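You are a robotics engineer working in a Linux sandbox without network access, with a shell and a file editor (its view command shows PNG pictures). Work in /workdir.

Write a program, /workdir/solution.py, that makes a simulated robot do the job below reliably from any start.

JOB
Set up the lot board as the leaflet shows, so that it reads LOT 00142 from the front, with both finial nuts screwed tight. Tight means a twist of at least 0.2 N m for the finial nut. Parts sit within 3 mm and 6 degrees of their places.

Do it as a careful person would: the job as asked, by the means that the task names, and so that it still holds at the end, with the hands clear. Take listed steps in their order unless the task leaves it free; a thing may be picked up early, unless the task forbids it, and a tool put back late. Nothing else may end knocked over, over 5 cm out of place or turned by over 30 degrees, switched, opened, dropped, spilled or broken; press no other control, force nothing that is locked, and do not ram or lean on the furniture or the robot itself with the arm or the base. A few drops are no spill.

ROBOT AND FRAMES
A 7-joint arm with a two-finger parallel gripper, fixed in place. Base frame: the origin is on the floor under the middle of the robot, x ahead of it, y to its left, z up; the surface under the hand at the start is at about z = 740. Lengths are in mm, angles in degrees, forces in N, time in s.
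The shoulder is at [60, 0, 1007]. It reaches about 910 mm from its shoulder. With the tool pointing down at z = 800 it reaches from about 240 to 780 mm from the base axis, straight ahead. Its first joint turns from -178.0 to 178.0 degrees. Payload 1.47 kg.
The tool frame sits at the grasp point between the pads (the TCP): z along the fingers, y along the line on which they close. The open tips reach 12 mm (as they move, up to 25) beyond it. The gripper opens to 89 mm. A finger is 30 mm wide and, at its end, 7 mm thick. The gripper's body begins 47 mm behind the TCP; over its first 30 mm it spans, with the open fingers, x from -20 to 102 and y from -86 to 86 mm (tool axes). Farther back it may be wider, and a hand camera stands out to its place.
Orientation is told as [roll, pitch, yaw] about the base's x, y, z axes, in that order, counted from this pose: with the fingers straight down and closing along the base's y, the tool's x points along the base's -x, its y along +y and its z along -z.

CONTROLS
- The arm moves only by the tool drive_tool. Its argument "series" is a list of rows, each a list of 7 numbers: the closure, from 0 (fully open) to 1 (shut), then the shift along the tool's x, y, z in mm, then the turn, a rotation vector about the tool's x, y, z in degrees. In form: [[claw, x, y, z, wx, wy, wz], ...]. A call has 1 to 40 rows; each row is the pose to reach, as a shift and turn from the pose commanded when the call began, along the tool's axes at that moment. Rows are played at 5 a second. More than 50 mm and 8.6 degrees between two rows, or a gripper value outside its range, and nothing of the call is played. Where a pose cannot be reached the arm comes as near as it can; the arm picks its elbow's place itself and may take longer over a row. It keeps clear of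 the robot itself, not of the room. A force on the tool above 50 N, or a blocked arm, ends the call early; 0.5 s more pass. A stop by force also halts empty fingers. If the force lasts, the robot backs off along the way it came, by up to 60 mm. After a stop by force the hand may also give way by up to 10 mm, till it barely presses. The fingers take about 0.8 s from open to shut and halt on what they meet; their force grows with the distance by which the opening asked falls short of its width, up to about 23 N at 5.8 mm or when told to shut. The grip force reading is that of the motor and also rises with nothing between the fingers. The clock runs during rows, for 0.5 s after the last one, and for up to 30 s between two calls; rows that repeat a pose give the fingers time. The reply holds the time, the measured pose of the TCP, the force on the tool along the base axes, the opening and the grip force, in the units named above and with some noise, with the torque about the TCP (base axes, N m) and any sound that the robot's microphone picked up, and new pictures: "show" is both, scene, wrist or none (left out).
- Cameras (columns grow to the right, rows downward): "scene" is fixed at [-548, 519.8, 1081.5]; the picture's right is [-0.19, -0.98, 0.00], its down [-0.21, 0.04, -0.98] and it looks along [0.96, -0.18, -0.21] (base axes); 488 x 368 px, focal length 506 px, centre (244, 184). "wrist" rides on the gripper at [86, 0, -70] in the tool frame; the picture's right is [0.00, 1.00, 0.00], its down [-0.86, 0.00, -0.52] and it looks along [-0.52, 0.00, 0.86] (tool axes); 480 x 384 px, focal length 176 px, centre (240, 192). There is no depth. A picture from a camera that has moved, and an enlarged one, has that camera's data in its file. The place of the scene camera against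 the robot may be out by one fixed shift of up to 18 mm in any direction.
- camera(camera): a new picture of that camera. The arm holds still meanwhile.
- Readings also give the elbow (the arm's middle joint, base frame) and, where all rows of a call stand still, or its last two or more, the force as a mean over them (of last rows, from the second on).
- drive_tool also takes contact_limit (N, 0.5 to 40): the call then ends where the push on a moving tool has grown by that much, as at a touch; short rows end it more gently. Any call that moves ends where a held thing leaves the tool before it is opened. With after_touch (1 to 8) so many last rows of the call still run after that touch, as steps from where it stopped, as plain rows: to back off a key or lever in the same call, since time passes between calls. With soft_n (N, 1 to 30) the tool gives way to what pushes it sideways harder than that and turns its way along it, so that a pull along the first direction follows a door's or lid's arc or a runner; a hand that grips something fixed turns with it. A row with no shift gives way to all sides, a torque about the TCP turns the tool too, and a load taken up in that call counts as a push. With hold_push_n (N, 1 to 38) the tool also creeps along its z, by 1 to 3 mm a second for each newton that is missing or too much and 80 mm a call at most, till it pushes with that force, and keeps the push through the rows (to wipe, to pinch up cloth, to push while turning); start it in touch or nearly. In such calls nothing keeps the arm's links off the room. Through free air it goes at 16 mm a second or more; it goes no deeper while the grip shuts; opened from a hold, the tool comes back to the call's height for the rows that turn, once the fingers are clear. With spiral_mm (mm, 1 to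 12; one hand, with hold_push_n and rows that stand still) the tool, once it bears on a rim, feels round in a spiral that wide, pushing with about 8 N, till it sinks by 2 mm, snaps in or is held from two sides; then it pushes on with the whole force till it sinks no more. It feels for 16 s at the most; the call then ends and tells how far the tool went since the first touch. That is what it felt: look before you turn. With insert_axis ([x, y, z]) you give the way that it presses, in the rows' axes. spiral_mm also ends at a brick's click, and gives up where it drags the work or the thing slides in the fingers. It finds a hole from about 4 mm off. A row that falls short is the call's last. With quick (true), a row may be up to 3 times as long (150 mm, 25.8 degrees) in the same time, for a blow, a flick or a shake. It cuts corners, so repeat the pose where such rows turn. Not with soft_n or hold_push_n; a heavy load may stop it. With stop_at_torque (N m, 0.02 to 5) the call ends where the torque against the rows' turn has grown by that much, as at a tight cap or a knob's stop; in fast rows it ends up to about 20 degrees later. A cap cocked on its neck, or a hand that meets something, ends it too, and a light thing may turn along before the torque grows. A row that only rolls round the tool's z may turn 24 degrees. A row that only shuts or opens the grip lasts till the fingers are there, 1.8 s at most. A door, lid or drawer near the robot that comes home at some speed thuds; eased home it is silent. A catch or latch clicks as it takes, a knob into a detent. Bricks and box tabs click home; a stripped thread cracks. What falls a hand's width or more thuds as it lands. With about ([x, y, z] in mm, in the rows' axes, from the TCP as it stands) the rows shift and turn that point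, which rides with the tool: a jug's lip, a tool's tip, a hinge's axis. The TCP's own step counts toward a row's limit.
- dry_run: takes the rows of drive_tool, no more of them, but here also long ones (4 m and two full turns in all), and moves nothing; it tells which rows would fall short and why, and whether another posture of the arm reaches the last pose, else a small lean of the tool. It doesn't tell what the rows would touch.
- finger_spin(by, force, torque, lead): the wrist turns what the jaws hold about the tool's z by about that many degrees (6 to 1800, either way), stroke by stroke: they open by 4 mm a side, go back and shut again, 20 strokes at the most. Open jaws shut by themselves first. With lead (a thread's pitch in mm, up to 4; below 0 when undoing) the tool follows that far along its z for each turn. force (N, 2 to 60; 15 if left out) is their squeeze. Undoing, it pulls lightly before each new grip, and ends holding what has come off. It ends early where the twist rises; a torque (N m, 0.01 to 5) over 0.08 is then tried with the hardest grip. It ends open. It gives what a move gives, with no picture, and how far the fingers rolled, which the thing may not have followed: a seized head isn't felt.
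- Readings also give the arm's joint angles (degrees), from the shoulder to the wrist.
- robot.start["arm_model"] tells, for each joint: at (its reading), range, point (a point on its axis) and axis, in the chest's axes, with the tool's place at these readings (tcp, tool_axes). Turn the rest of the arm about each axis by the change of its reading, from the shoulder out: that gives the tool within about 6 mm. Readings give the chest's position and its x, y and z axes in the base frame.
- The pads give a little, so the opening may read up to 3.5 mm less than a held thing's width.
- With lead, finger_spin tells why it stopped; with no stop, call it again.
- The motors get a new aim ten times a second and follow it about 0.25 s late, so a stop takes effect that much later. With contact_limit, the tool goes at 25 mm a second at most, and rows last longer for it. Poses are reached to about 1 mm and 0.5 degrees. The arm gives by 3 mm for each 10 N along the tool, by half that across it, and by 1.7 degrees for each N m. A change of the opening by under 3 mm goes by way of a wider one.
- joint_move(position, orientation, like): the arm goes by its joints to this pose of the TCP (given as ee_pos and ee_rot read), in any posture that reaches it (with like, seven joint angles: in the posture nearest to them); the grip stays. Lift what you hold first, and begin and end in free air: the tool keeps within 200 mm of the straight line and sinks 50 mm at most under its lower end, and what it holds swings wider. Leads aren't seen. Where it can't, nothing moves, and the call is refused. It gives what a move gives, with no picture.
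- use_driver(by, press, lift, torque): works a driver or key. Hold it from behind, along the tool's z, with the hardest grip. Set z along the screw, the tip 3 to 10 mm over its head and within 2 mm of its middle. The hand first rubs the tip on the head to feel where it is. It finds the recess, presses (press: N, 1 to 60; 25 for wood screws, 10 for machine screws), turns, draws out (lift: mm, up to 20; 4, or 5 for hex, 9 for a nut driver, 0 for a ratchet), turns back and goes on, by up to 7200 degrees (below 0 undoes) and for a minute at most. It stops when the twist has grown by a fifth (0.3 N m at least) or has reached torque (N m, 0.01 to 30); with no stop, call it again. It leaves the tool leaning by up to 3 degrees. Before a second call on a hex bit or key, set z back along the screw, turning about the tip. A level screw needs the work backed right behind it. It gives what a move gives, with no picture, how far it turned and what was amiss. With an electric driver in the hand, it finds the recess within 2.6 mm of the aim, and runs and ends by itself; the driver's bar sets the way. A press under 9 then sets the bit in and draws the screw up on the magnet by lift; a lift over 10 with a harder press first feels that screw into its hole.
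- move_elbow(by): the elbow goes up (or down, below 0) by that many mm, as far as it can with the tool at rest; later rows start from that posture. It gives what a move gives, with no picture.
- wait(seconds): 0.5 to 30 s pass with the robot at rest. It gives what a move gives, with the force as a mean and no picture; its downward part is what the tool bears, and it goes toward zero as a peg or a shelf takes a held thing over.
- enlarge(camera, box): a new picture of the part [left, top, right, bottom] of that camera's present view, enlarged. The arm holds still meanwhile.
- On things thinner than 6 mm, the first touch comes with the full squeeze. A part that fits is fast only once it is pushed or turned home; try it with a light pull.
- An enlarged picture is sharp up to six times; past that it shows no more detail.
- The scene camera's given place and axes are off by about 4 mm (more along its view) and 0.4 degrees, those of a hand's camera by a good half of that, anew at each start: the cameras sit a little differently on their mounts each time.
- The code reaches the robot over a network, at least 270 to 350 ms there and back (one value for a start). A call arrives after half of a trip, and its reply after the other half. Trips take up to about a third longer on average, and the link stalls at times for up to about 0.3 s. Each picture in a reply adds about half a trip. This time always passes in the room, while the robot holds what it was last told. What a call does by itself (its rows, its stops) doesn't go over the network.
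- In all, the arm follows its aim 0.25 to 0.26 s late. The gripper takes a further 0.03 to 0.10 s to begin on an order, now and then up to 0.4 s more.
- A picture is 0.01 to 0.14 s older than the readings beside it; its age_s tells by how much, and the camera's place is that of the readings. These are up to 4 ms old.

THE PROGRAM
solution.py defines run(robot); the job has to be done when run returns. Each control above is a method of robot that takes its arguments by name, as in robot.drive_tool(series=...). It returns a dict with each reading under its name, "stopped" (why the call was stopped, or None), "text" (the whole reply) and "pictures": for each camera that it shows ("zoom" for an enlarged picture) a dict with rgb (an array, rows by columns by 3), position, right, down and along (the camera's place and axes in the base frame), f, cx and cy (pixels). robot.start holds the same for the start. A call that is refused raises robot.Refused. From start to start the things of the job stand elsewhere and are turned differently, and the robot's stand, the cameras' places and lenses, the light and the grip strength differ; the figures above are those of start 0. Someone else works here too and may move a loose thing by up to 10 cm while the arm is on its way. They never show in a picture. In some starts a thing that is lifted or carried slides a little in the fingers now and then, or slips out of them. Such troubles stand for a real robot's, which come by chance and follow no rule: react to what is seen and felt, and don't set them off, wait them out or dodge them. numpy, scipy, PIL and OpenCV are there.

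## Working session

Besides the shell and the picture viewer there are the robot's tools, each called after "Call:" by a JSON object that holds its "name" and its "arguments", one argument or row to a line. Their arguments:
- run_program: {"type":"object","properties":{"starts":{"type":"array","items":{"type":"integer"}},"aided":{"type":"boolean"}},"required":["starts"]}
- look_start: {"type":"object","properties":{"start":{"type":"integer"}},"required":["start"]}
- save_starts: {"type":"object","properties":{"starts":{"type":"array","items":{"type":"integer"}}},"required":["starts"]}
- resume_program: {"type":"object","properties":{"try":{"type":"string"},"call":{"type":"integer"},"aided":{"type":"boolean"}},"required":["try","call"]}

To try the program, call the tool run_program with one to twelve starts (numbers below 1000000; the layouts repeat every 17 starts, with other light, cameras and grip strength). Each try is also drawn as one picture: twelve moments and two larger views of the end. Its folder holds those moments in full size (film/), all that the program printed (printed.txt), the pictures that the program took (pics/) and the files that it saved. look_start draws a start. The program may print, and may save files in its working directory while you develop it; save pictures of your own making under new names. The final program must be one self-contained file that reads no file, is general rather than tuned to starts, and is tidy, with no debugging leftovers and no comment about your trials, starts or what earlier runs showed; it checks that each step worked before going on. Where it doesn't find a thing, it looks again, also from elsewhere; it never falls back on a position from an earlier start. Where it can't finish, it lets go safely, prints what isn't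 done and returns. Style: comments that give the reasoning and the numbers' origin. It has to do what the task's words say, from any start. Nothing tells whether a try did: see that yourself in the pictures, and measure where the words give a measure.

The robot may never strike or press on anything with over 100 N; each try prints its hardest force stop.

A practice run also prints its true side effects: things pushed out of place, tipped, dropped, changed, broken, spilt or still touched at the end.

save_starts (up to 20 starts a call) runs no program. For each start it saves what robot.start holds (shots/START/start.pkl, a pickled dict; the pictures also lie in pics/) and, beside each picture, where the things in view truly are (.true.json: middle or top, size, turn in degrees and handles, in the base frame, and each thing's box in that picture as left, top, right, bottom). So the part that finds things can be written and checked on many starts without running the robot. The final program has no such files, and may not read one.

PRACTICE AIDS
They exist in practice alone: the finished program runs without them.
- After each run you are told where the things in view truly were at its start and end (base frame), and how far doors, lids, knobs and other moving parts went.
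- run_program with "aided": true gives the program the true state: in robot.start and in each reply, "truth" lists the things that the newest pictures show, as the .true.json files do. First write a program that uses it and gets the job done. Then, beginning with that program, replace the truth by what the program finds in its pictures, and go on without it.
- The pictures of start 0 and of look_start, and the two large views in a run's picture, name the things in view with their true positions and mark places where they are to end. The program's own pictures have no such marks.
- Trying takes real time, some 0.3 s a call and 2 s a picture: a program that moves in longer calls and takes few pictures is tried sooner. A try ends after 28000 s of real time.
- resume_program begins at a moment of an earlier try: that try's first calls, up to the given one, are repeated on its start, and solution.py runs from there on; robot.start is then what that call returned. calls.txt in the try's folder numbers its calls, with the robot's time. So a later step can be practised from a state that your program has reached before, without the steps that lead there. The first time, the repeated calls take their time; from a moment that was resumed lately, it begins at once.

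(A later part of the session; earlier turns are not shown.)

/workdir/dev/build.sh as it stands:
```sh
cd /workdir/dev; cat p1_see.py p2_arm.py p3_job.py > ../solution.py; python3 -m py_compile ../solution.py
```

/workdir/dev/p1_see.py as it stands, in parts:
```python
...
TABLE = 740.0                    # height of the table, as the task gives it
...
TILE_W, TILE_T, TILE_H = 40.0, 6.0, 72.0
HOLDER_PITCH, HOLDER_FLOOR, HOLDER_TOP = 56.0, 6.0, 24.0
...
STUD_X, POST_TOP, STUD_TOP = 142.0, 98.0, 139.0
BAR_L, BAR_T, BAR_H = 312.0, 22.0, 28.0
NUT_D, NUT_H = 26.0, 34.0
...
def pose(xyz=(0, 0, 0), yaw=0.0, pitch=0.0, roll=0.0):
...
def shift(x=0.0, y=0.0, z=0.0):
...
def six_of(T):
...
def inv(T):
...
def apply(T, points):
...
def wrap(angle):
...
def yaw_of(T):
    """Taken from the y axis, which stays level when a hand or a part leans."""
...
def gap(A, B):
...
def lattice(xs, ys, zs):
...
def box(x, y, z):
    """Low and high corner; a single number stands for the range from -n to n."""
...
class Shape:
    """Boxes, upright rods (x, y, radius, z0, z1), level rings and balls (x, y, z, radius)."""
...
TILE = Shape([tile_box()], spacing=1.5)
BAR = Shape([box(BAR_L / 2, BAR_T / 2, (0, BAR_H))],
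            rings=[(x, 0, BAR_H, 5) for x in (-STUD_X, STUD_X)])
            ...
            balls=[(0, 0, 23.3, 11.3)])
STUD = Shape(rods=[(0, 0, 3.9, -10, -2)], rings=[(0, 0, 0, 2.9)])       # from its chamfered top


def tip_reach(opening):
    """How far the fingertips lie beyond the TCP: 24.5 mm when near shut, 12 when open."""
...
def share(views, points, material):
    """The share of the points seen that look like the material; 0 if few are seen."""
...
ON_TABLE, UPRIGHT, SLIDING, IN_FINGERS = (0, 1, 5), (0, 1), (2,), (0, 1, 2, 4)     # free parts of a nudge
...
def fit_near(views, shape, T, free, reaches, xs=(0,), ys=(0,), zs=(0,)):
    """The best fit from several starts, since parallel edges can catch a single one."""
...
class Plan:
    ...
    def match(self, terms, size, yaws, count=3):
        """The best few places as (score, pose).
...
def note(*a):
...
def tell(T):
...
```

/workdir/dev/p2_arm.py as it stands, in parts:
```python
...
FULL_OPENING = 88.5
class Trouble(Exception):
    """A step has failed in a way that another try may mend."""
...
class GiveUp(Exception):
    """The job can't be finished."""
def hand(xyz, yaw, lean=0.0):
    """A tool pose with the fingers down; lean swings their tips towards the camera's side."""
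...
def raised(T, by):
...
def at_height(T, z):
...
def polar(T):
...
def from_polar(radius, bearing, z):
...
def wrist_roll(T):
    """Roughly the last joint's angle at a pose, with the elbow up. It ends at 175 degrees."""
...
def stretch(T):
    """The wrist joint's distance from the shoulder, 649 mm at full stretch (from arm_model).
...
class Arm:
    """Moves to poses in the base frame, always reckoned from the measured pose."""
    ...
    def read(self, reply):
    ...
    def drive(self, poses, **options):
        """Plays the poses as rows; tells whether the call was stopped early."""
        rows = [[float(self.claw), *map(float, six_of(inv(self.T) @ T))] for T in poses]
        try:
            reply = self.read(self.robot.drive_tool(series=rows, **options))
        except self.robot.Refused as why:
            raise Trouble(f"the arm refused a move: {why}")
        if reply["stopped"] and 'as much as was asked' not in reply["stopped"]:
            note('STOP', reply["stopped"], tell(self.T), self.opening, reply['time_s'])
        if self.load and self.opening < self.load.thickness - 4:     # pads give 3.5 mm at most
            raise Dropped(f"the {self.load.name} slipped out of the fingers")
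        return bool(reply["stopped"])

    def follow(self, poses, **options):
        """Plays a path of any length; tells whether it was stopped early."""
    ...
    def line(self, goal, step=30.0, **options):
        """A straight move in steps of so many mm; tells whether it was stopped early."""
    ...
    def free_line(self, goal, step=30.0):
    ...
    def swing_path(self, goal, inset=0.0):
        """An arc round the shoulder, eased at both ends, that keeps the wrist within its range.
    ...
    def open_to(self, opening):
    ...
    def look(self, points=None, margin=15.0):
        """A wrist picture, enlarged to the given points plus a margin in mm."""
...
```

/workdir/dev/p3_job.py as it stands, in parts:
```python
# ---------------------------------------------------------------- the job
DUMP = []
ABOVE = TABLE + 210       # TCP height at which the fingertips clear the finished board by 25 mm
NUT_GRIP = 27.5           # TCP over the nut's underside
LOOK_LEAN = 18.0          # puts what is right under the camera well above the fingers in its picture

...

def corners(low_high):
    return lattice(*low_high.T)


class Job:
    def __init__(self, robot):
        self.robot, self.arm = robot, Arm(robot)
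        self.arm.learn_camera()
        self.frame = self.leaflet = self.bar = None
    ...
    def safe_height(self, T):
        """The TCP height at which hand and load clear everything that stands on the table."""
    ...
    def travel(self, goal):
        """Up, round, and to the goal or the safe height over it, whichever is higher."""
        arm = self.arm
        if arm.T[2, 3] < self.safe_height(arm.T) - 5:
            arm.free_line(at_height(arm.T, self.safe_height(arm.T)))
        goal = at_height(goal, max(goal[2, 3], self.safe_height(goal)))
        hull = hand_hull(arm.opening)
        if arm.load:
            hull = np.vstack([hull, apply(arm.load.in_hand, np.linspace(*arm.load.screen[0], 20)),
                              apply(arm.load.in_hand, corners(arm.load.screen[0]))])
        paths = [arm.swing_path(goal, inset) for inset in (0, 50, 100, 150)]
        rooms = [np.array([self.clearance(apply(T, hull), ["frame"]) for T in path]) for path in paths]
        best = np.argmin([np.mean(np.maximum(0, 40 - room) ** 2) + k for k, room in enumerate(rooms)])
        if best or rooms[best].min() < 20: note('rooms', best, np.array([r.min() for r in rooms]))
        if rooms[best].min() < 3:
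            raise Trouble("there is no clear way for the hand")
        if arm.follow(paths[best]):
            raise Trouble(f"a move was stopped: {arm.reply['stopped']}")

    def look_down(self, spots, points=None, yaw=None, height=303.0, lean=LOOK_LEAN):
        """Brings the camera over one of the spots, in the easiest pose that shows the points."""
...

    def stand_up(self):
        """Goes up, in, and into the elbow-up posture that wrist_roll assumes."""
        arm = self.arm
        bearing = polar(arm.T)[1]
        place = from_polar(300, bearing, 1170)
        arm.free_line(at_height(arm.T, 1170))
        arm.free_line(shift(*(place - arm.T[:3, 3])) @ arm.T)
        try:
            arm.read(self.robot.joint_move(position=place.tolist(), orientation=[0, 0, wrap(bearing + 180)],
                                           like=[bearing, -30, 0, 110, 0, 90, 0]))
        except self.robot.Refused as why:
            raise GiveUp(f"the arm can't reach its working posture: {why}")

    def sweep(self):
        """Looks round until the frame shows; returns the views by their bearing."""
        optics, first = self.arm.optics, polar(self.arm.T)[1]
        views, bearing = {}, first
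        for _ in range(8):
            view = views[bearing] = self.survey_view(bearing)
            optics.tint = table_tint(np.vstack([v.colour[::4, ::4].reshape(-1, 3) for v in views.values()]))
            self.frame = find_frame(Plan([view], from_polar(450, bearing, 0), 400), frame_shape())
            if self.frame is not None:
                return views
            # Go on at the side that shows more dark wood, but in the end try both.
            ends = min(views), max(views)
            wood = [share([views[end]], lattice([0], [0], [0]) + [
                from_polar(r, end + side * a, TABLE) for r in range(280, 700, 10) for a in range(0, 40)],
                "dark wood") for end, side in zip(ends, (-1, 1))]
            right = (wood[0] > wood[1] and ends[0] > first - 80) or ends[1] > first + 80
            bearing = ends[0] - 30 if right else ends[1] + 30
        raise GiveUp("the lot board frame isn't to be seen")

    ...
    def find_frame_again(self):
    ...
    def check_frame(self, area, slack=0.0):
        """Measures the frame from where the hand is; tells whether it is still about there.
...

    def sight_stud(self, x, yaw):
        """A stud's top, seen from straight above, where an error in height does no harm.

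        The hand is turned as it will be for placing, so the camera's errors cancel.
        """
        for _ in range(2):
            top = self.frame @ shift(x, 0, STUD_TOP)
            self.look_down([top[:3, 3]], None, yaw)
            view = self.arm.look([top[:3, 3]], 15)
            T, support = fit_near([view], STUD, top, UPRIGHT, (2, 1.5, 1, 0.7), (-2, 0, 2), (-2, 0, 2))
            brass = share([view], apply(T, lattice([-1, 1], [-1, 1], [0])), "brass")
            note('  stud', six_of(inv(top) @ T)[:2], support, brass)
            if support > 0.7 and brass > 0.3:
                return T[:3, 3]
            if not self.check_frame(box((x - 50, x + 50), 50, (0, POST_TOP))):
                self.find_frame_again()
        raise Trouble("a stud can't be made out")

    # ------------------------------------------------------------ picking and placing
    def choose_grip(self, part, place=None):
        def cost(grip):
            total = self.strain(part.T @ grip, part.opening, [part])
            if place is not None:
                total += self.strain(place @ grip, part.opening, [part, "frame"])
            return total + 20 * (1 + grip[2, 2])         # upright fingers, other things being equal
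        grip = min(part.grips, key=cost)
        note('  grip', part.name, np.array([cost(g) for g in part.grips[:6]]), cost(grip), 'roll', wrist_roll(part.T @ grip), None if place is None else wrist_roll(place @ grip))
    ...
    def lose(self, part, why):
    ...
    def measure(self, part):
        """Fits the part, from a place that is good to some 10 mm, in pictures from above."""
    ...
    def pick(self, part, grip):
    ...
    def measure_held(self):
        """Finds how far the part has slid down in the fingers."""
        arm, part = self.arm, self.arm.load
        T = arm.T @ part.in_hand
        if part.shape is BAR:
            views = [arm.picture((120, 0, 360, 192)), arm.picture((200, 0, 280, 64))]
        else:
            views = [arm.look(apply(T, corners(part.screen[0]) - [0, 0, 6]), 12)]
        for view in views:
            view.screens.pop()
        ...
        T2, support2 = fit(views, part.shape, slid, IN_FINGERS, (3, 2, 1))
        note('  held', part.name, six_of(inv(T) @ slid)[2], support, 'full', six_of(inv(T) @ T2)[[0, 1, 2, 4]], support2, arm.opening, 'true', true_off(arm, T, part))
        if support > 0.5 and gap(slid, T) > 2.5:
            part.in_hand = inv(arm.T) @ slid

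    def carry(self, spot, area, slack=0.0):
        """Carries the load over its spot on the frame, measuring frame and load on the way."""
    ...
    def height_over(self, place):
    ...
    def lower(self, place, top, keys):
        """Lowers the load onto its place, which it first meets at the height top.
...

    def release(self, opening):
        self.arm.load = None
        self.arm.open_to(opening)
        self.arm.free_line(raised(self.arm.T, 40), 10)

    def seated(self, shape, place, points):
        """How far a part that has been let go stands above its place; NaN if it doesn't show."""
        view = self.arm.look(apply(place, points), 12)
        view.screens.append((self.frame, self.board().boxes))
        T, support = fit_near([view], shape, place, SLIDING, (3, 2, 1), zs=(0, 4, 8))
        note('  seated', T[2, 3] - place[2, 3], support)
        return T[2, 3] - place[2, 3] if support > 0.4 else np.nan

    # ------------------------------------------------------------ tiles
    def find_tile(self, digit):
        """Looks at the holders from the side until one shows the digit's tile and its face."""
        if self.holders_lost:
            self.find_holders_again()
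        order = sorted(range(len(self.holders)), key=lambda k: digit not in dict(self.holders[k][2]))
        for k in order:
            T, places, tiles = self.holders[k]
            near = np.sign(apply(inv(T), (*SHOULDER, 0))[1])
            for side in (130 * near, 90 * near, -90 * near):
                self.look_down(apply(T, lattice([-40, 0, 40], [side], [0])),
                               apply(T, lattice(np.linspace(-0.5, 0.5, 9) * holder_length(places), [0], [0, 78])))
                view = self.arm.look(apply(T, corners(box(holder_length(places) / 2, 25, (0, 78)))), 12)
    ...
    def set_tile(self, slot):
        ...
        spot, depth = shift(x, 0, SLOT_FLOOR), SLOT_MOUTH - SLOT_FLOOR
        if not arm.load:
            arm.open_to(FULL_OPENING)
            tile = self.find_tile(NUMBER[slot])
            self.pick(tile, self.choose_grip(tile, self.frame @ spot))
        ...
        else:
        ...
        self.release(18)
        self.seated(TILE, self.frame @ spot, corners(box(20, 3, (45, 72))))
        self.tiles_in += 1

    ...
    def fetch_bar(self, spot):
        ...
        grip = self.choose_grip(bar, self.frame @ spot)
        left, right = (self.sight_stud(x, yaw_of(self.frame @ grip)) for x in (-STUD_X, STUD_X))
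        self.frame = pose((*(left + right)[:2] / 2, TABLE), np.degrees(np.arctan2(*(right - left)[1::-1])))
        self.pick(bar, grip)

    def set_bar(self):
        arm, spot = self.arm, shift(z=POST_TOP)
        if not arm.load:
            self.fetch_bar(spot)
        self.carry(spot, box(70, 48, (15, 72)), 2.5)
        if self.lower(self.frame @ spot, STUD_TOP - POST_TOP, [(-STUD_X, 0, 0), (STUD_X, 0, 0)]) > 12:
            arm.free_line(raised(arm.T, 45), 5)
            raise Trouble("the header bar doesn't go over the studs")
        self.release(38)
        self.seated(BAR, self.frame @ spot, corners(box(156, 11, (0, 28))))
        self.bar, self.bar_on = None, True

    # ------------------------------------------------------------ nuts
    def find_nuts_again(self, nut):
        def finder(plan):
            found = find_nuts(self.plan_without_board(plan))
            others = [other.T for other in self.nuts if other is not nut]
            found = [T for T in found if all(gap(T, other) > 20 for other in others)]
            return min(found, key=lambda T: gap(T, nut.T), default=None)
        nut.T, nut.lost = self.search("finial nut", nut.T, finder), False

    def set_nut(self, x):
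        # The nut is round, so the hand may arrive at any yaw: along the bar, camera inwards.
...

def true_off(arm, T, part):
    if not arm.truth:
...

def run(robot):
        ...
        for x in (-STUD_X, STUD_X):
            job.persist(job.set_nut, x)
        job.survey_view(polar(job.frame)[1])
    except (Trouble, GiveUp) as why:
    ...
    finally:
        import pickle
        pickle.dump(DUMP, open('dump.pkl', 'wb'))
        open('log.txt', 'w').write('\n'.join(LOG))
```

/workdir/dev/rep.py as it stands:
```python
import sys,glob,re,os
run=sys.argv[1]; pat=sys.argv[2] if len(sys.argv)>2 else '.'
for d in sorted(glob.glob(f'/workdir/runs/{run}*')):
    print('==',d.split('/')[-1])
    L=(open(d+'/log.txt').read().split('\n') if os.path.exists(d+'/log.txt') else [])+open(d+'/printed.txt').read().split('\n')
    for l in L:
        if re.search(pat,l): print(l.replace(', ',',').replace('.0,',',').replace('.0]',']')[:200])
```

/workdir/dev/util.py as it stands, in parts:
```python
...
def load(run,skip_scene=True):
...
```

```bash
cd /workdir
cat dev/exp.sh; cat > dev/e2.py <<'E'
def run(robot):
    arm = Arm(robot)
    def show(tag): print(tag, arm.reply['joint angles'], arm.reply['elbow'], arm.reply['ee_pos'], arm.reply['ee_rot'], arm.reply['time_s'], round(polar(arm.T)[1]), round(wrist_roll(arm.T)))
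    show('start')
    arm.free_line(raised(arm.T, 60)); show('up')
    for k in range(2):
        arm.read(robot.move_elbow(by=200)); show('elbow')
        print(arm.reply['text'].split('elbow:')[1][:400])
    r = arm.reply
    arm.read(robot.joint_move(position=r['ee_pos'], orientation=r['ee_rot'], like=[polar(arm.T)[1], 0, 0, 100, 0, 90, wrist_roll(arm.T)])); show('jm')
    print(arm.reply['text'][-500:])
    bearing = polar(arm.T)[1]
    place = from_polar(300, bearing, 1170)
    arm.read(robot.joint_move(position=place.tolist(), orientation=[0, 0, wrap(bearing + 180)], like=[bearing, -30, 0, 110, 0, 90, 0])); show('stand')
    arm.follow(arm.swing_path(hand(from_polar(300, bearing-60, 1170), bearing+120, 26))); show('survey')
    arm.follow(arm.swing_path(hand(from_polar(400, bearing, 950), bearing+90, 18))); show('look')
    arm.follow(arm.swing_path(hand(from_polar(500, bearing-60, 950), bearing+180, 18))); show('look')
E
sh dev/exp.sh e2.py
```

```text
cd /workdir/dev; cat p1_see.py p2_arm.py $1 > ../solution.py; python3 -m py_compile ../solution.py
```

Call:
{"name": "resume_program", "arguments": {
  "try": "016_start48",
  "call": 252
}}

```text
start 48: the program ran to its end; ended at 501 s after 8 calls; force stops 0; side effects: none; picture: runs/017_start48/film.png
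truly, at the start (base frame, mm): lot board frame middle [408.0, 433.0, 809.0], turned -52.0 degrees; number zero tile middle [200.0, 628.0, 782.0], turned -62.0 degrees; number zero tile middle [692.0, 107.0, 782.0], turned -65.0 degrees; number one tile middle [621.0, 259.0, 782.0], turned -65.0 degrees; number four tile middle [174.0, 677.0, 782.0], turned -62.0 degrees; number two tile middle [644.0, 209.0, 782.0], turned -65.0 degrees; header bar middle [347.0, 322.0, 754.0], turned 129.0 degrees; finial nut middle [148.0, 522.0, 757.0], turned 111.0 degrees; finial nut middle [476.0, 140.0, 757.0], turned 62.0 degrees; number seven tile middle [227.0, 578.0, 782.0], turned -62.0 degrees; tile holder middle [200.0, 628.0, 752.0], turned -62.0 degrees
truly, at the end (base frame, mm): lot board frame middle [408.0, 433.0, 809.0], turned -52.0 degrees; number zero tile middle [377.0, 472.0, 800.0], turned -52.0 degrees; number zero tile middle [346.0, 512.0, 800.0], turned -52.0 degrees; number one tile middle [408.0, 433.0, 800.0], turned -52.0 degrees; number four tile middle [439.0, 393.0, 800.0], turned -52.0 degrees; number two tile middle [469.0, 354.0, 800.0], turned -52.0 degrees; header bar middle [407.0, 433.0, 852.0], turned -52.0 degrees; finial nut middle [148.0, 522.0, 757.0], turned 111.0 degrees; finial nut middle [476.0, 140.0, 757.0], turned 62.0 degrees; number nine tile middle [668.0, 158.0, 782.0], turned -65.0 degrees; tile holder middle [657.0, 183.0, 752.0], turned -65.0 degrees
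start [175.3, -48.3, -92.0, 109.7, -72.8, 64.2, 66.6] [284.7, 32.8, 1201.7] [340.7, 519.8, 950.1] [-0.3, 23.9, -139.9] 477.5 62 21
up [173.8, -44.9, -86.6, 105.0, -66.5, 69.2, 61.9] [269.9, 30.0, 1217.6] [340.2, 518.5, 1010.6] [-0.2, 23.9, -139.8] 479.0 62 21
elbow [174.4, -28.5, -97.5, 106.5, -50.1, 56.4, 54.6] [209.7, 39.1, 1264.4] [339.7, 518.9, 1010.9] [-0.2, 23.8, -139.7] 480.4 62 21
 [209.7, 39.1, 1264.4]
out of reach, approached as far as the arm can: row 1
chest position: [0.1, 0.0, 1007.0]
chest axes: [[1.0, 0.0, 0.0], [0.0, 1.0, -0.0001], [0.0, 0.0001, 1.0]]
elbow [175.0, -26.2, -99.5, 106.9, -47.4, 54.6, 53.2] [202.3, 38.3, 1268.5] [339.9, 518.5, 1010.4] [-0.2, 23.8, -139.7] 481.5 62 21
 [202.3, 38.3, 1268.5]
out of reach, approached as far as the arm can: row 1
chest position: [0.1, 0.0, 1007.0]
chest axes: [[1.0, 0.0, 0.0], [0.0, 1.0, 0.0], [0.0, 0.0, 1.0]]
jm [21.7, 9.3, 45.0, 109.0, -23.1, 44.6, 38.3] [125.2, 66.0, 1289.8] [340.1, 518.5, 1010.5] [-0.2, 23.7, -139.6] 485.5 62 21
time_s: 485.5
ee_pos: [340.1, 518.5, 1010.5]
ee_rot: [-0.2, 23.7, -139.6]
wrist_force: [0.0, 0.2, -0.3]
ft_torque: [0.02, 0.02, 0.04]
gripper_width: 88.6
finger_force: 0.1
joint angles: [21.7, 9.3, 45.0, 109.0, -23.1, 44.6, 38.3]
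elbow: [125.2, 66.0, 1289.8]
chest position: [0.1, 0.0, 1007.0]
chest axes: [[1.0, 0.0, 0.0], [0.0, 1.0, 0.0], [0.0, 0.0, 1.0]]
stand [59.6, -30.5, 1.2, 111.4, 0.7, 98.8, -0.9] [7.3, -88.5, 1285.5] [202.5, 263.5, 1170.4] [0.0, 0.3, -118.3] 487.6 62 0
survey [30.2, -55.3, -12.9, 132.4, -19.3, 77.5, 18.9] [-118.1, -116.7, 1218.4] [359.1, 10.2, 1170.6] [0.2, 25.9, -178.4] 491.4 2 0
look [29.9, -13.6, 38.5, 132.5, -10.9, 60.6, 101.1] [18.2, 14.6, 1300.6] [250.1, 350.6, 948.6] [0.2, 18.0, 152.0] 496.0 62 90
look [19.3, 1.9, -24.5, 120.8, 22.4, 52.1, -79.4] [122.3, -5.3, 1298.9] [559.4, 10.7, 949.3] [-0.1, 18.3, -118.8] 501.0 1 -60
```

```bash
cd /workdir && cp dev/p3_job.py dev/p3_old.py && python3 - <<'E'
import re
p='dev/p3_job.py'; s=open(p).read()
def rep(a,b,new):
    global s
    i=s.index(a); j=s.index(b,i)
    s=s[:i]+new+s[j:]

rep("    def stand_up(self):","    def sweep(self):",'''    def stand_up(self):
        """Goes up, in, and into the elbow-up posture that wrist_roll assumes."""
        arm = self.arm
        bearing = polar(arm.T)[1]
        place = from_polar(300, bearing, 1170)
        try:
            arm.free_line(at_height(arm.T, 1170))
            arm.free_line(shift(*(place - arm.T[:3, 3])) @ arm.T)
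        except Trouble:
            if arm.T[2, 3] < ABOVE + 50:        # a joint move may sink by 50 mm
                raise
        try:
            arm.read(self.robot.joint_move(position=place.tolist(), orientation=[0, 0, wrap(bearing + 180)],
                                           like=[bearing, -30, 0, 110, 0, 90, 0]))
        except self.robot.Refused as why:
            raise Trouble(f"the arm can't reach its working posture: {why}")

''')

rep("    def sight_stud(","    # ------------------------------------------------------------ picking",'''    def sight(self, shape, T, yaw):
        """A small round thing's place, seen from straight above, where its height does no harm.

        Things that must meet are seen from the same distance and with the hand turned as it will be
        for gripping or placing, so the camera's errors cancel. None if the thing doesn't show.
        """
        self.look_down([T[:3, 3]], None, yaw, T[2, 3] - TABLE + SIGHT_RANGE)
        view = self.arm.look([T[:3, 3]], 15)
        found, support = fit_near([view], shape, T, UPRIGHT, (2, 1.5, 1, 0.7), (-3, 0, 3), (-3, 0, 3))
        brass = share([view], apply(found, lattice([-1, 1], [-1, 1], [0])), "brass")
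        note('  sight', shape is STUD, six_of(inv(T) @ found)[:2], support, brass, found[:2, 3])
        return found[:3, 3] if support > 0.7 and (brass > 0.3 or shape is not STUD) else None

    def sight_stud(self, x, yaw):
        for _ in range(2):
            stud = self.sight(STUD, self.frame @ shift(x, 0, STUD_TOP), yaw)
            if stud is not None:
                return stud
            if not self.check_frame(box((x - 50, x + 50), 50, (0, POST_TOP))):
                self.find_frame_again()
        raise Trouble("a stud can't be made out")

''')
s=s.replace('''LOOK_LEAN = 18.0 ''','''SIGHT_RANGE = 275.0       # camera over what it measures: 0.26 mm a pixel, with the hand clear of all
LOOK_LEAN = 18.0 ''')
s=s.replace('''def corners(low_high):
    return lattice(*low_high.T)
''','''def corners(low_high):
    return lattice(*low_high.T)


def between(left, right):
    """The pose on the table midway between two points, with x from the first to the second."""
    return pose((*(left + right)[:2] / 2, TABLE), np.degrees(np.arctan2(*(right - left)[1::-1])))
''')
s=s.replace('''        if arm.follow(paths[best]):
            raise Trouble(f"a move was stopped: {arm.reply['stopped']}")
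''','''        if arm.follow(paths[best]):
            raise Trouble(f"a move was stopped: {arm.reply['stopped']}")
        JOINTS.append([round(v) for v in (polar(arm.T)[1], *arm.reply['joint angles'][:3], arm.reply['joint angles'][6] - wrist_roll(arm.T))])
''')
s=s.replace("DUMP = []\n","DUMP, JOINTS = [], []\n")
s=s.replace('''        arm = self.arm
        self.look_down([part.T[:3, 3]], apply(part.T, corners(part.screen[0])), yaw_of(part.T @ grip))
        self.measure(part)
        goal = part.T @ grip
''','''        arm = self.arm
        if part.shape is BAR:
            holes = [self.sight(HOLE, part.T @ shift(x, 0, BAR_H), yaw_of(part.T @ grip)) for x in (-STUD_X, STUD_X)]
            if any(hole is None for hole in holes):
                self.lose(part, "isn't where it was")
            note('  holes', np.linalg.norm(holes[0] - holes[1]), six_of(inv(part.T) @ between(*holes))[[0, 1, 5]], 'true', true_off(arm, between(*holes), part))
            part.T = between(*holes)
        else:
            self.look_down([part.T[:3, 3]], apply(part.T, corners(part.screen[0])), yaw_of(part.T @ grip))
            self.measure(part)
        goal = part.T @ grip
''')
s=s.replace('''        if support > 0.5 and gap(slid, T) > 2.5:''','''        if support > 0.5 and slid[2, 3] < T[2, 3] - 3:      # less is within this look's error''')

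rep("    def release(self, opening):","    # ------------------------------------------------------------ tiles",'''    def release(self, opening):
        self.arm.load = None
        self.arm.open_to(opening)
        self.arm.free_line(raised(self.arm.T, 40), 10)

    def put_back(self):
        """Sets the load down where it was picked up."""
        part = self.arm.load
        self.travel(part.T @ inv(part.in_hand))
        self.lower(part.T, HOLDER_TOP, [(0, 0, 0)])
        self.release(part.opening)

    def press_home(self, top):
        """Presses lightly on a part's top with the shut fingers; returns how far it stands too high."""
        arm = self.arm
        touch = hand(top[:3, 3] + [0, 0, tip_reach(0)], yaw_of(arm.T))
        arm.open_to(0)
        if not arm.line(raised(touch, 12), 10, contact_limit=5):
            arm.line(raised(touch, -6), 2, contact_limit=5)
        height = apply(arm.T, (0, 0, tip_reach(0)))[2] - top[2, 3]
        note('  pressed', height, arm.reply['wrist_force'])
        arm.free_line(raised(arm.T, 20))
        return height

''')
s=s.replace('''        self.seated(TILE, self.frame @ spot, corners(box(20, 3, (45, 72))))
''','''        self.press_home(self.frame @ spot @ shift(z=TILE_H))
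''')
s=s.replace('''        left, right = (self.sight_stud(x, yaw_of(self.frame @ grip)) for x in (-STUD_X, STUD_X))
        self.frame = pose((*(left + right)[:2] / 2, TABLE), np.degrees(np.arctan2(*(right - left)[1::-1])))
''','''        studs = [self.sight_stud(x, yaw_of(self.frame @ grip)) for x in (-STUD_X, STUD_X)]
        note('  studs', np.linalg.norm(studs[0] - studs[1]), six_of(inv(self.frame) @ between(*studs))[[0, 1, 5]])
        self.frame = between(*studs)
''')
rep("    def set_bar(self):","    # ------------------------------------------------------------ nuts",'''    def set_bar(self):
        arm, spot, top = self.arm, shift(z=POST_TOP), STUD_TOP - POST_TOP
        self.fetch_bar(spot)
        self.carry(spot, box(70, 48, (15, 72)), 2.5)
        # Holes and chamfers leave 2 mm each way. While the bar only meets the studs' tops it
        # stays level in the pads, and another aim can be tried.
        for aim in ((0, 0), (2, 0), (-2, 0), (0, 2), (0, -2)):
            height = self.lower(self.frame @ shift(*aim) @ spot, top, [(-STUD_X, 0, 0), (STUD_X, 0, 0)])
            if height < top - 4:
                break
            arm.free_line(raised(arm.T, 10), 10)
        if height > 12:
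            arm.free_line(raised(arm.T, 45), 5)
            raise Trouble("the header bar doesn't go over the studs")
        self.release(38)
        self.press_home(self.frame @ spot @ shift(z=BAR_H))
        self.bar, self.bar_on = None, True

''')
rep("    def set_nut(self, x):","def true_off",'''    def start_nut(self, x):
        """Fetches a nut and sets it over the stud's tip, where its thread begins."""
        # The nut is round, so the hand may arrive at any yaw: along the bar, camera inwards.
        arm, turn = self.arm, 180 * (x < 0)
        spot, top = pose((x, 0, POST_TOP + BAR_H), turn), STUD_TOP - POST_TOP - BAR_H
        arm.open_to(FULL_OPENING)
        nut = min(self.nuts, key=lambda part: gap(part.T, self.frame @ spot))
        if nut.lost:
            self.find_nuts_again(nut)
        stud = self.sight_stud(x, yaw_of(self.frame) + turn)
        self.frame = shift(*stud - apply(self.frame, (x, 0, STUD_TOP))) @ self.frame
        nut.T = nut.T @ pose(yaw=yaw_of(self.choose_grip(nut)))
        self.pick(nut, nut.grips[0])
        self.carry(spot, box((x - 50, x + 50), 50, (0, POST_TOP)), 3.0)
        place = self.frame @ spot
        # On the stud's chamfer the nut stands 2 mm under the stud's top, on the thread 5.7 mm.
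        if self.lower(place, top, [(0, 0, 0)]) > top - 4:
            arm.drive([arm.T] * 3, hold_push_n=8, spiral_mm=3)
            note('  spiral', self.height_over(place), arm.reply['wrist_force'], arm.reply['stopped'])
            if self.height_over(place) > top - 4:
                arm.free_line(raised(arm.T, 15), 5)
                raise Trouble("the finial nut doesn't go over its stud")
            arm.drive([arm.T] * 6, soft_n=1)        # sheds the side load that the search leaves
            note('  eased', self.height_over(place), arm.reply['wrist_force'])
        # Where the nut now is, the stud is.
        found = (arm.T @ nut.in_hand)[:2, 3] - place[:2, 3]
        self.frame = shift(*found) @ self.frame
        self.nuts.remove(nut)
        arm.load = None
        arm.open_to(NUT_D + 8)

    def spin_nut(self, seat, height, by):
        """Turns the nut that stands so high over its seat; tells whether the twist rose to TWIST."""
        arm, turns = self.arm, by / 360
        # The hand follows the thread down, but must never get so low that the
        # fingertips rub on the bar, since that would feel like a tight nut.
        arm.free_line(hand(seat[:3, 3] + [0, 0, NUT_GRIP + max(height, turns * PITCH)], yaw_of(arm.T)), 5)
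        try:
            reply = arm.read(self.robot.finger_spin(by=by, force=15, torque=TWIST, lead=np.sign(by) * PITCH))
        except self.robot.Refused as why:
            raise Trouble(f"the arm refused to turn the nut: {why}")
        arm.claw = 1 - arm.opening / FULL_OPENING
        note('  spin', [l for l in reply['text'].split('\\n') if not re.match('time_s|ee_|wrist_f|grip|finger_f|elbow|chest|joint', l)], tell(arm.T), arm.opening, reply['time_s'])
        return "torque asked for" in reply["text"]

    def tighten_nut(self, x):
        arm, seat = self.arm, self.frame @ shift(x, 0, POST_TOP + BAR_H)
        height = THREAD
        for _ in range(3):
            # Three times two turns take up the thread; the rest is for finding its start.
            tight = any(self.spin_nut(seat, height - 2 * k * PITCH, 720) for k in range(6))
            self.release(NUT_D + 16)
            height = self.press_home(seat @ shift(z=NUT_H))
            if tight and abs(height) < 2:
                self.nuts_on += 1
                return
            if height < -2:
                raise GiveUp("a finial nut has come off its stud")
            arm.open_to(NUT_D + 8)
            if tight:       # stiff while still high: it has started askew, so back it off
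                self.spin_nut(seat, height, -360)
        raise GiveUp("a finial nut doesn't screw down")

    # ------------------------------------------------------------ the whole
    def persist(self, step, *args):
        """Does a step, with more tries after a trouble."""
        arm = self.arm
        for _ in range(5):
            try:
                # Joints 1 and 3 creep against each other from move to move, till one is at its end.
                joints = arm.reply["joint angles"]
                if max(abs(joints[2]), abs(joints[0] - polar(arm.T)[1])) > 65:
                    note('stand up', joints)
                    self.stand_up()
                if arm.load and arm.load.shape is not TILE:
                    self.put_back()
                return step(*args)
            except Trouble as why:
                print(f"Trying again: {why}.")
                note('TROUBLE', why, tell(self.arm.T), self.arm.reply['time_s'])
                if isinstance(why, Dropped):
                    self.arm.load = None
                    raise GiveUp("dropped")
        raise GiveUp("a step has failed five times")


''')
s=s.replace("            job.persist(job.set_nut, x)\n","            job.persist(job.start_nut, x)\n            job.tighten_nut(x)\n")
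s=s.replace("        import pickle\n","        import pickle\n        note('joints', JOINTS)\n")
s=s.replace("NUT_GRIP = 27.5 ","PITCH, THREAD = 1.25, 7.3   # the M8 stud's pitch, and how far the nut screws down it\nTWIST = 0.3               # N m; half as much again as the job asks\nNUT_GRIP = 27.5 ")
s=s.replace("DUMP, JOINTS = [], []\n","DUMP, JOINTS = [], []\nimport re\n")
open(p,'w').write(s)

p='dev/p1_see.py'; s=open(p).read()
s=s.replace("# from its chamfered top\n","# from its chamfered top\nHOLE = Shape(rings=[(0, 0, 0, 4.8)])        # between its upper rim and, from above, its lower\n")
open(p,'w').write(s)
p='dev/p2_arm.py'; s=open(p).read()
s=s.replace("        if self.load and self.opening < self.load.thickness - 4:     # pads give 3.5 mm at most\n","        # The pads give 3.5 mm at most, and a nut's ball is 4 mm thinner than its drum.\n        if self.load and self.opening < max(2, self.load.thickness - 8):\n            note('DROP', reply['text'])\n")
open(p,'w').write(s)
E
sh dev/build.sh
```

```text
(no output)
```

Call:
{"name": "run_program", "arguments": {
  "starts": [45,48,55,56],
  "aided": true
}}

```text
start 45: the program ran to its end; ended at 1014 s after 317 calls; force stops 0; side effects: none; picture: runs/018_start45/film.png
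truly, at the start (base frame, mm): lot board frame middle [370.0, 463.0, 809.0], turned -51.0 degrees; number zero tile middle [94.0, 663.0, 782.0], turned -29.0 degrees; number zero tile middle [662.0, 171.0, 782.0], turned -39.0 degrees; number one tile middle [532.0, 278.0, 782.0], turned -39.0 degrees; number four tile middle [45.0, 690.0, 782.0], turned -29.0 degrees; number two tile middle [575.0, 242.0, 782.0], turned -39.0 degrees; header bar middle [283.0, 366.0, 754.0], turned 125.0 degrees; finial nut middle [149.0, 387.0, 757.0], turned 91.0 degrees; finial nut middle [379.0, 169.0, 757.0], turned -154.0 degrees; number seven tile middle [143.0, 636.0, 782.0], turned -29.0 degrees; tile holder middle [94.0, 663.0, 752.0], turned -29.0 degrees
truly, at the end (base frame, mm): lot board frame middle [369.0, 462.0, 809.0], turned -51.0 degrees; number zero tile middle [338.0, 500.0, 800.0], turned -51.0 degrees; number zero tile middle [307.0, 540.0, 800.0], turned -51.0 degrees; number one tile middle [369.0, 462.0, 800.0], turned -51.0 degrees; number four tile middle [401.0, 423.0, 800.0], turned -51.0 degrees; number two tile middle [432.0, 384.0, 800.0], turned -51.0 degrees; header bar middle [369.0, 462.0, 852.0], turned -51.0 degrees; finial nut middle [280.0, 573.0, 883.0], turned -49.0 degrees; finial nut middle [459.0, 352.0, 883.0], turned -73.0 degrees

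start 48: the program ran to its end; ended at 1054 s after 323 calls; force stops 0; side effects: none; picture: runs/018_start48/film.png
truly, at the start (base frame, mm): lot board frame middle [408.0, 433.0, 809.0], turned -52.0 degrees; number zero tile middle [200.0, 628.0, 782.0], turned -62.0 degrees; number zero tile middle [692.0, 107.0, 782.0], turned -65.0 degrees; number one tile middle [621.0, 259.0, 782.0], turned -65.0 degrees; number four tile middle [174.0, 677.0, 782.0], turned -62.0 degrees; number two tile middle [644.0, 209.0, 782.0], turned -65.0 degrees; header bar middle [347.0, 322.0, 754.0], turned 129.0 degrees; finial nut middle [148.0, 522.0, 757.0], turned 111.0 degrees; finial nut middle [476.0, 140.0, 757.0], turned 62.0 degrees; number seven tile middle [227.0, 578.0, 782.0], turned -62.0 degrees; tile holder middle [200.0, 628.0, 752.0], turned -62.0 degrees
truly, at the end (base frame, mm): lot board frame middle [407.0, 433.0, 809.0], turned -52.0 degrees; number zero tile middle [376.0, 471.0, 800.0], turned -52.0 degrees; number zero tile middle [345.0, 512.0, 800.0], turned -52.0 degrees; number one tile middle [407.0, 433.0, 800.0], turned -52.0 degrees; number four tile middle [438.0, 393.0, 800.0], turned -52.0 degrees; number two tile middle [468.0, 354.0, 800.0], turned -52.0 degrees; header bar middle [406.0, 433.0, 852.0], turned -52.0 degrees; finial nut middle [319.0, 544.0, 883.0], turned -121.0 degrees; finial nut middle [495.0, 321.0, 883.0], turned 160.0 degrees

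start 55: the program ran to its end; ended at 1073 s after 328 calls; force stops 0; side effects: none; picture: runs/018_start55/film.png
truly, at the start (base frame, mm): lot board frame middle [465.0, 274.0, 809.0], turned -46.0 degrees; number zero tile middle [300.0, 553.0, 782.0], turned -56.0 degrees; number zero tile middle [754.0, -49.0, 782.0], turned -34.0 degrees; number one tile middle [615.0, 46.0, 782.0], turned -34.0 degrees; number four tile middle [269.0, 599.0, 782.0], turned -56.0 degrees; number two tile middle [662.0, 15.0, 782.0], turned -34.0 degrees; header bar middle [388.0, 155.0, 754.0], turned 153.0 degrees; finial nut middle [186.0, 375.0, 757.0], turned 150.0 degrees; finial nut middle [500.0, -49.0, 757.0], turned 170.0 degrees; number nine tile middle [708.0, -17.0, 782.0], turned -34.0 degrees; tile holder middle [685.0, -1.0, 752.0], turned -34.0 degrees; leaflet middle [589.0, 386.0, 873.0], turned -46.0 degrees
truly, at the end (base frame, mm): lot board frame middle [465.0, 274.0, 809.0], turned -46.0 degrees; number zero tile middle [430.0, 309.0, 800.0], turned -46.0 degrees; number zero tile middle [395.0, 345.0, 800.0], turned -46.0 degrees; number one tile middle [464.0, 275.0, 800.0], turned -46.0 degrees; number four tile middle [500.0, 238.0, 800.0], turned -46.0 degrees; number two tile middle [534.0, 203.0, 800.0], turned -46.0 degrees; header bar middle [465.0, 274.0, 852.0], turned -46.0 degrees; finial nut middle [365.0, 375.0, 883.0], turned 11.0 degrees; finial nut middle [564.0, 173.0, 883.0], turned -70.0 degrees

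start 56: the program ran to its end; ended at 1016 s after 331 calls; force stops 0; side effects: none; picture: runs/018_start56/film.png
truly, at the start (base frame, mm): lot board frame middle [419.0, 316.0, 809.0], turned 141.0 degrees; number zero tile middle [206.0, 569.0, 782.0], turned -25.0 degrees; number zero tile middle [738.0, 41.0, 782.0], turned -35.0 degrees; number one tile middle [601.0, 139.0, 782.0], turned -35.0 degrees; number four tile middle [155.0, 592.0, 782.0], turned -25.0 degrees; number two tile middle [647.0, 106.0, 782.0], turned -35.0 degrees; header bar middle [544.0, 377.0, 754.0], turned -45.0 degrees; finial nut middle [347.0, 220.0, 757.0], turned -157.0 degrees; finial nut middle [479.0, 106.0, 757.0], turned -156.0 degrees; number seven tile middle [256.0, 545.0, 782.0], turned -25.0 degrees; tile holder middle [206.0, 569.0, 752.0], turned -25.0 degrees
truly, at the end (base frame, mm): lot board frame middle [418.0, 315.0, 809.0], turned 141.0 degrees; header bar middle [417.0, 316.0, 852.0], turned 141.0 degrees; finial nut middle [308.0, 405.0, 883.0], turned 179.0 degrees; finial nut middle [528.0, 226.0, 883.0], turned -46.0 degrees
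```

```bash
cd /workdir; python3 dev/rep.py 018 'TROUB|stand up|holes|studs|sight|pressed|spiral|eased|STOP|held' | grep -v 'held tile.*true \[[^]]*,-\?[01]\.[0-9]*,[^,]*\]' | awk '/pressed/{printf "%s %s|", $1,$2; next} {print}' | cut -c1-170; grep -m4 spin runs/018_start45/log.txt | cut -c1-600; grep joints runs/018_start48/log.txt | tail -1 | tr -d ' ' | cut -c1-1500
```

```text
== 018_start45
pressed -0.4|pressed -0.2|pressed -0.4|pressed -0.1|pressed -0.3|  sight True [0.6,0.37] 1.0 1.0 [279.67,573.09]
  sight True [1.59,-0.04] 0.72 1.0 [459.22,351.77]
  studs 284.99 [1.09,0.16,-0.08]
  sight False [-1.9,0.25] 1.0 0.0 [363.24,248.09]
  sight False [-1.78,-0.87] 1.0 0.0 [202.35,482.26]
  holes 284.12 [-1.84,-0.31,-0.22] true [0.57,-0.63,0,0.51]
  held header bar 0.04 0.85 full [2.01,-0.5,0.84,1.39] 1.0 22.1 true [0.42,-0.01,0.08,0]
pressed -0.2|  sight True [-0.22,-0.02] 1.0 1.0 [279.83,572.86]
  held finial nut -0.68 0.92 full [-0.49,0.94,-0.14,0.26] 0.97 25.2 true [-1.14,0.02,-0,-164.1]
pressed -0.3|  sight True [0.83,-0.29] 1.0 1.0 [459.06,352.04]
  held finial nut -0.79 0.92 full [0.13,-0.6,-1.18,0.9] 0.99 25.8 true [-1.5,-0.01,0.5,-4.8]
pressed -0.4|== 018_start48
pressed -0.2|pressed -0.2|pressed -0.1|pressed -0.3|  held tile 2 -0.93 1.0 full [-0.59,-0.42,-1.4,0.08] 1.0 6.0 true [0.31,0.09,-0,0.1]
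pressed -0.2|  sight True [0.04,0.96] 1.0 1.0 [319.36,545.33]
  sight True [-0.19,0.25] 1.0 1.0 [494.4,321.97]
  studs 283.77 [-0.08,0.61,-0.14]
  sight False [-0.37,-0.25] 1.0 0.0 [435.31,211.24]
  sight False [-0.16,0.49] 1.0 0.0 [257.27,432.77]
  holes 284.21 [-0.26,0.12,0.15] true [-0.45,-0.56,0,0.21]
  held header bar 2.73 0.75 full [-4.15,-0.67,-0.41,-0.65] 1.0 21.7 true [-0.12,0.2,0.1,0.1]
pressed -0.3|stand up [174.9,-44,-106.1,99,-44.5,72.3,-48.7]
  sight True [0.95,-0.11] 1.0 1.0 [319.79,544.6]
  held finial nut -0.05 0.93 full [0.11,0.72,-0.11,-0.19] 1.0 25.5 true [1.37,-0.13,-0.2,126]
pressed -0.3|  sight True [-2.25,-0.62] 1.0 1.0 [493.66,321.99]
  held finial nut -2.04 0.99 full [-1.47,-0.29,-0.59,0.36] 0.98 25.3 true [-0.27,0.35,0.6,-134.1]
pressed -0.3|== 018_start55
pressed -0.1|pressed -0.1|pressed -0.2|pressed -0.1|pressed -0.2|  sight True [0.48,0.04] 1.0 1.0 [365.76,375.66]
  sight True [0.64,0.2] 1.0 1.0 [564.81,172.86]
  studs 284.16 [0.56,0.12,0.03]
  sight False [-0.01,-0.84] 1.0 0.0 [514.64,91.01]
  sight False [-0.38,-0.42] 1.0 0.0 [262.25,220.41]
  holes 283.63 [-0.2,-0.63,0.08] true [0.07,0.83,0,0.15]
  held header bar 0.42 0.99 full [1.23,0.18,0.37,0.6] 1.0 21.9 true [-0.45,0.4,0.78,-0.3]
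pressed 0.0|stand up [-73.4,-31.7,98.1,116.4,35.7,63.4,54.1]
  sight True [-0.6,0.01] 1.0 1.0 [365.41,376.04]
  held finial nut 1.2 0.93 full [1.32,-0.54,-0.27,0.28] 1.0 25.3 true [0.63,0.07,-0.5,-105.4]
pressed -0.2|  sight True [-1.12,0.35] 1.0 1.0 [564.24,173.36]
  held finial nut -0.68 0.96 full [0.02,0.16,-0.95,0.61] 0.95 25.7 true [0.22,0.37,-0.1,-10.4]
pressed -0.5|== 018_start56
pressed -0.1|stand up [147.1,-31,-109.2,115.2,-35.1,58.7,-86]
pressed -0.3|pressed -0.2|pressed -0.1|pressed -0.3|  sight True [-0.15,0.74] 1.0 1.0 [528.58,226.34]
  sight True [-0.53,-0.8] 1.0 1.0 [308.96,405.82]
  studs 283.63 [-0.34,-0.03,-0.31]
  sight False [-0.57,0.24] 1.0 0.0 [443.92,478.78]
  sight False [0.23,-1.24] 1.0 0.0 [643.39,275.5]
  holes 284.8 [-0.17,-0.5,-0.3] true [0.34,0.15,0,0.54]
  held header bar -0.59 0.95 full [-0.96,-0.37,-0.42,-0.56] 0.99 21.8 true [0.85,-0.54,-0.45,0.25]
pressed 0.0|stand up [-63.6,-27.9,97.2,118.8,31.8,61.7,57.4]
  sight True [0.67,0.11] 1.0 1.0 [528.14,226.56]
  held finial nut -1.25 0.94 full [-0.54,-0.74,-0.84,0.69] 1.0 25.5 true [-0.09,-0.08,-0.4,9.4]
pressed -0.2|  sight True [-0.7,0.32] 1.0 1.0 [308.81,405.44]
  held finial nut -0.97 1.0 full [-0.55,0.34,-0.54,0.34] 1.0 25.6 true [0.19,0.36,-0.5,53.3]
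pressed -0.3|
  spin ['mean force: [-0.2, 0.1, 0.02]', 'ft_torque: [-0.01, 0.03, 0.04]', 'fingers rolled: 720.0', 'strokes: 5'] [280.2, 572.7, 899.4, 127.8] 38.7 602.7
  spin ['mean force: [-0.03, 0.17, -0.01]', 'ft_torque: [0.0, 0.01, 0.01]', 'fingers rolled: 720.0', 'strokes: 5'] [280.5, 572.8, 896.0, 127.6] 38.7 652.4
  spin ['mean force: [-0.26, 0.11, -0.01]', 'ft_torque: [0.04, 0.01, 0.0]', 'fingers rolled: 720.0', 'strokes: 5'] [280.0, 573.3, 893.7, 127.2] 38.7 702.4
  spin ['mean force: [-0.2, -0.13, -0.09]', 'ft_torque: [0.02, 0.0, -0.01]', 'fingers rolled: 1.0', 'strokes: 2', 'stopped: the twist at the wrist rose to the torque asked for'] [279.8, 573.8, 896.2, 112.7] 38.7 715.5
joints[[73,70,-53,2,-2],[86,77,-53,4,-5],[51,58,-53,-4,5],[16,40,-55,-11,16],[49,79,19,-35,-8],[40,55,18,-34,-26],[53,82,20,-37,-8],[61,93,44,-36,2],[21,72,22,-51,1],[14,54,23,-42,2],[10,30,40,-34,-11],[61,80,24,-24,-6],[61,80,24,-24,-6],[84,84,16,-7,-18],[74,83,18,-16,-18],[78,88,38,-17,-5],[56,74,20,-22,-5],[56,74,20,-22,-5],[13,40,1,-35,-18],[19,38,30,-33,-23],[25,50,34,-35,-11],[51,77,18,-30,-6],[51,77,18,-30,-6],[79,81,5,-9,-19],[77,87,26,-16,-17],[80,89,38,-16,-11],[46,64,15,-26,-15],[46,64,15,-26,-14],[13,41,1,-36,-19],[25,60,37,-40,-1],[20,44,34,-34,-11],[41,68,16,-31,-6],[41,68,16,-31,-6],[61,84,-15,-13,18],[59,89,21,-47,-20],[30,61,24,-52,-20],[38,63,-6,-16,20],[72,82,16,-5,10],[47,72,1,-12,26],[54,149,-43,-93,7],[53,159,-45,-100,8],[70,64,31,21,12],[74,32,16,38,-8],[80,46,15,38,7],[65,62,27,3,1],[64,62,27,3,1],[30,27,18,-6,-10],[19,13,-30,6,-2],[18,12,-5,7,-1],[36,19,16,20,4],[36,18,15,20,4],[52,36,-54,8,-10]]
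```

```bash
cd /workdir
python3 - <<'E'
p='dev/p3_job.py'; s=open(p).read()
s=s.replace('''        arm = self.arm
        if arm.T[2, 3] < self.safe_height(arm.T) - 5:
''','''        arm = self.arm
        # Joints 1 and 3 creep against each other from move to move, till one is at its end.
        first, _, third = arm.reply["joint angles"][:3]
        if abs(first) > 170 or (not arm.load and max(abs(first - polar(arm.T)[1]), abs(third)) > 70):
            note('stand up', arm.reply["joint angles"], stretch(arm.T))
            self.stand_up()
        if arm.T[2, 3] < self.safe_height(arm.T) - 5:
''')
i=s.index("                # Joints 1 and 3 creep",s.index("def persist")); j=s.index("                return step(*args)")
s=s[:i]+s[j:]
s=s.replace('''        self.fetch_bar(spot)
        self.carry(''','''        if not arm.load:
            self.fetch_bar(spot)
        self.carry(''')
s=s.replace('''            arm.free_line(raised(arm.T, 45), 5)
''','''            arm.free_line(raised(arm.T, 45), 5)
            self.put_back()         # it may have tilted in the pads, which the table puts right
''')
a=s.index("    def start_nut(self, x):"); b=s.index("        self.carry(spot, box((x - 50")
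s=s[:a]+'''    def fetch_nut(self, x, spot):
        self.arm.open_to(FULL_OPENING)
        nut = min(self.nuts, key=lambda part: gap(part.T, self.frame @ spot))
        if nut.lost:
            self.find_nuts_again(nut)
        stud = self.sight_stud(x, yaw_of(self.frame @ spot))
        self.frame = shift(*stud - apply(self.frame, (x, 0, STUD_TOP))) @ self.frame
        nut.T = nut.T @ pose(yaw=yaw_of(self.choose_grip(nut)))
        self.pick(nut, nut.grips[0])

    def start_nut(self, x):
        """Sets a nut over the stud's tip, where its thread begins."""
        # The nut is round, so the hand may arrive at any yaw: along the bar, camera inwards.
        arm, top = self.arm, STUD_TOP - POST_TOP - BAR_H
        spot = pose((x, 0, POST_TOP + BAR_H), 180 * (x < 0))
        if not arm.load:
            self.fetch_nut(x, spot)
        nut = arm.load
'''+s[b:]
s=s.replace('''                arm.free_line(raised(arm.T, 15), 5)
                raise Trouble("the finial''','''                arm.free_line(raised(arm.T, 15), 5)
                self.put_back()
                raise Trouble("the finial''')
s=s.replace('''        arm = self.arm
        for _ in range(5):
            try:
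                return step''','''        for _ in range(5):
            try:
                return step''')
open(p,'w').write(s)
E
sh dev/build.sh
```

```text
(no output)
```

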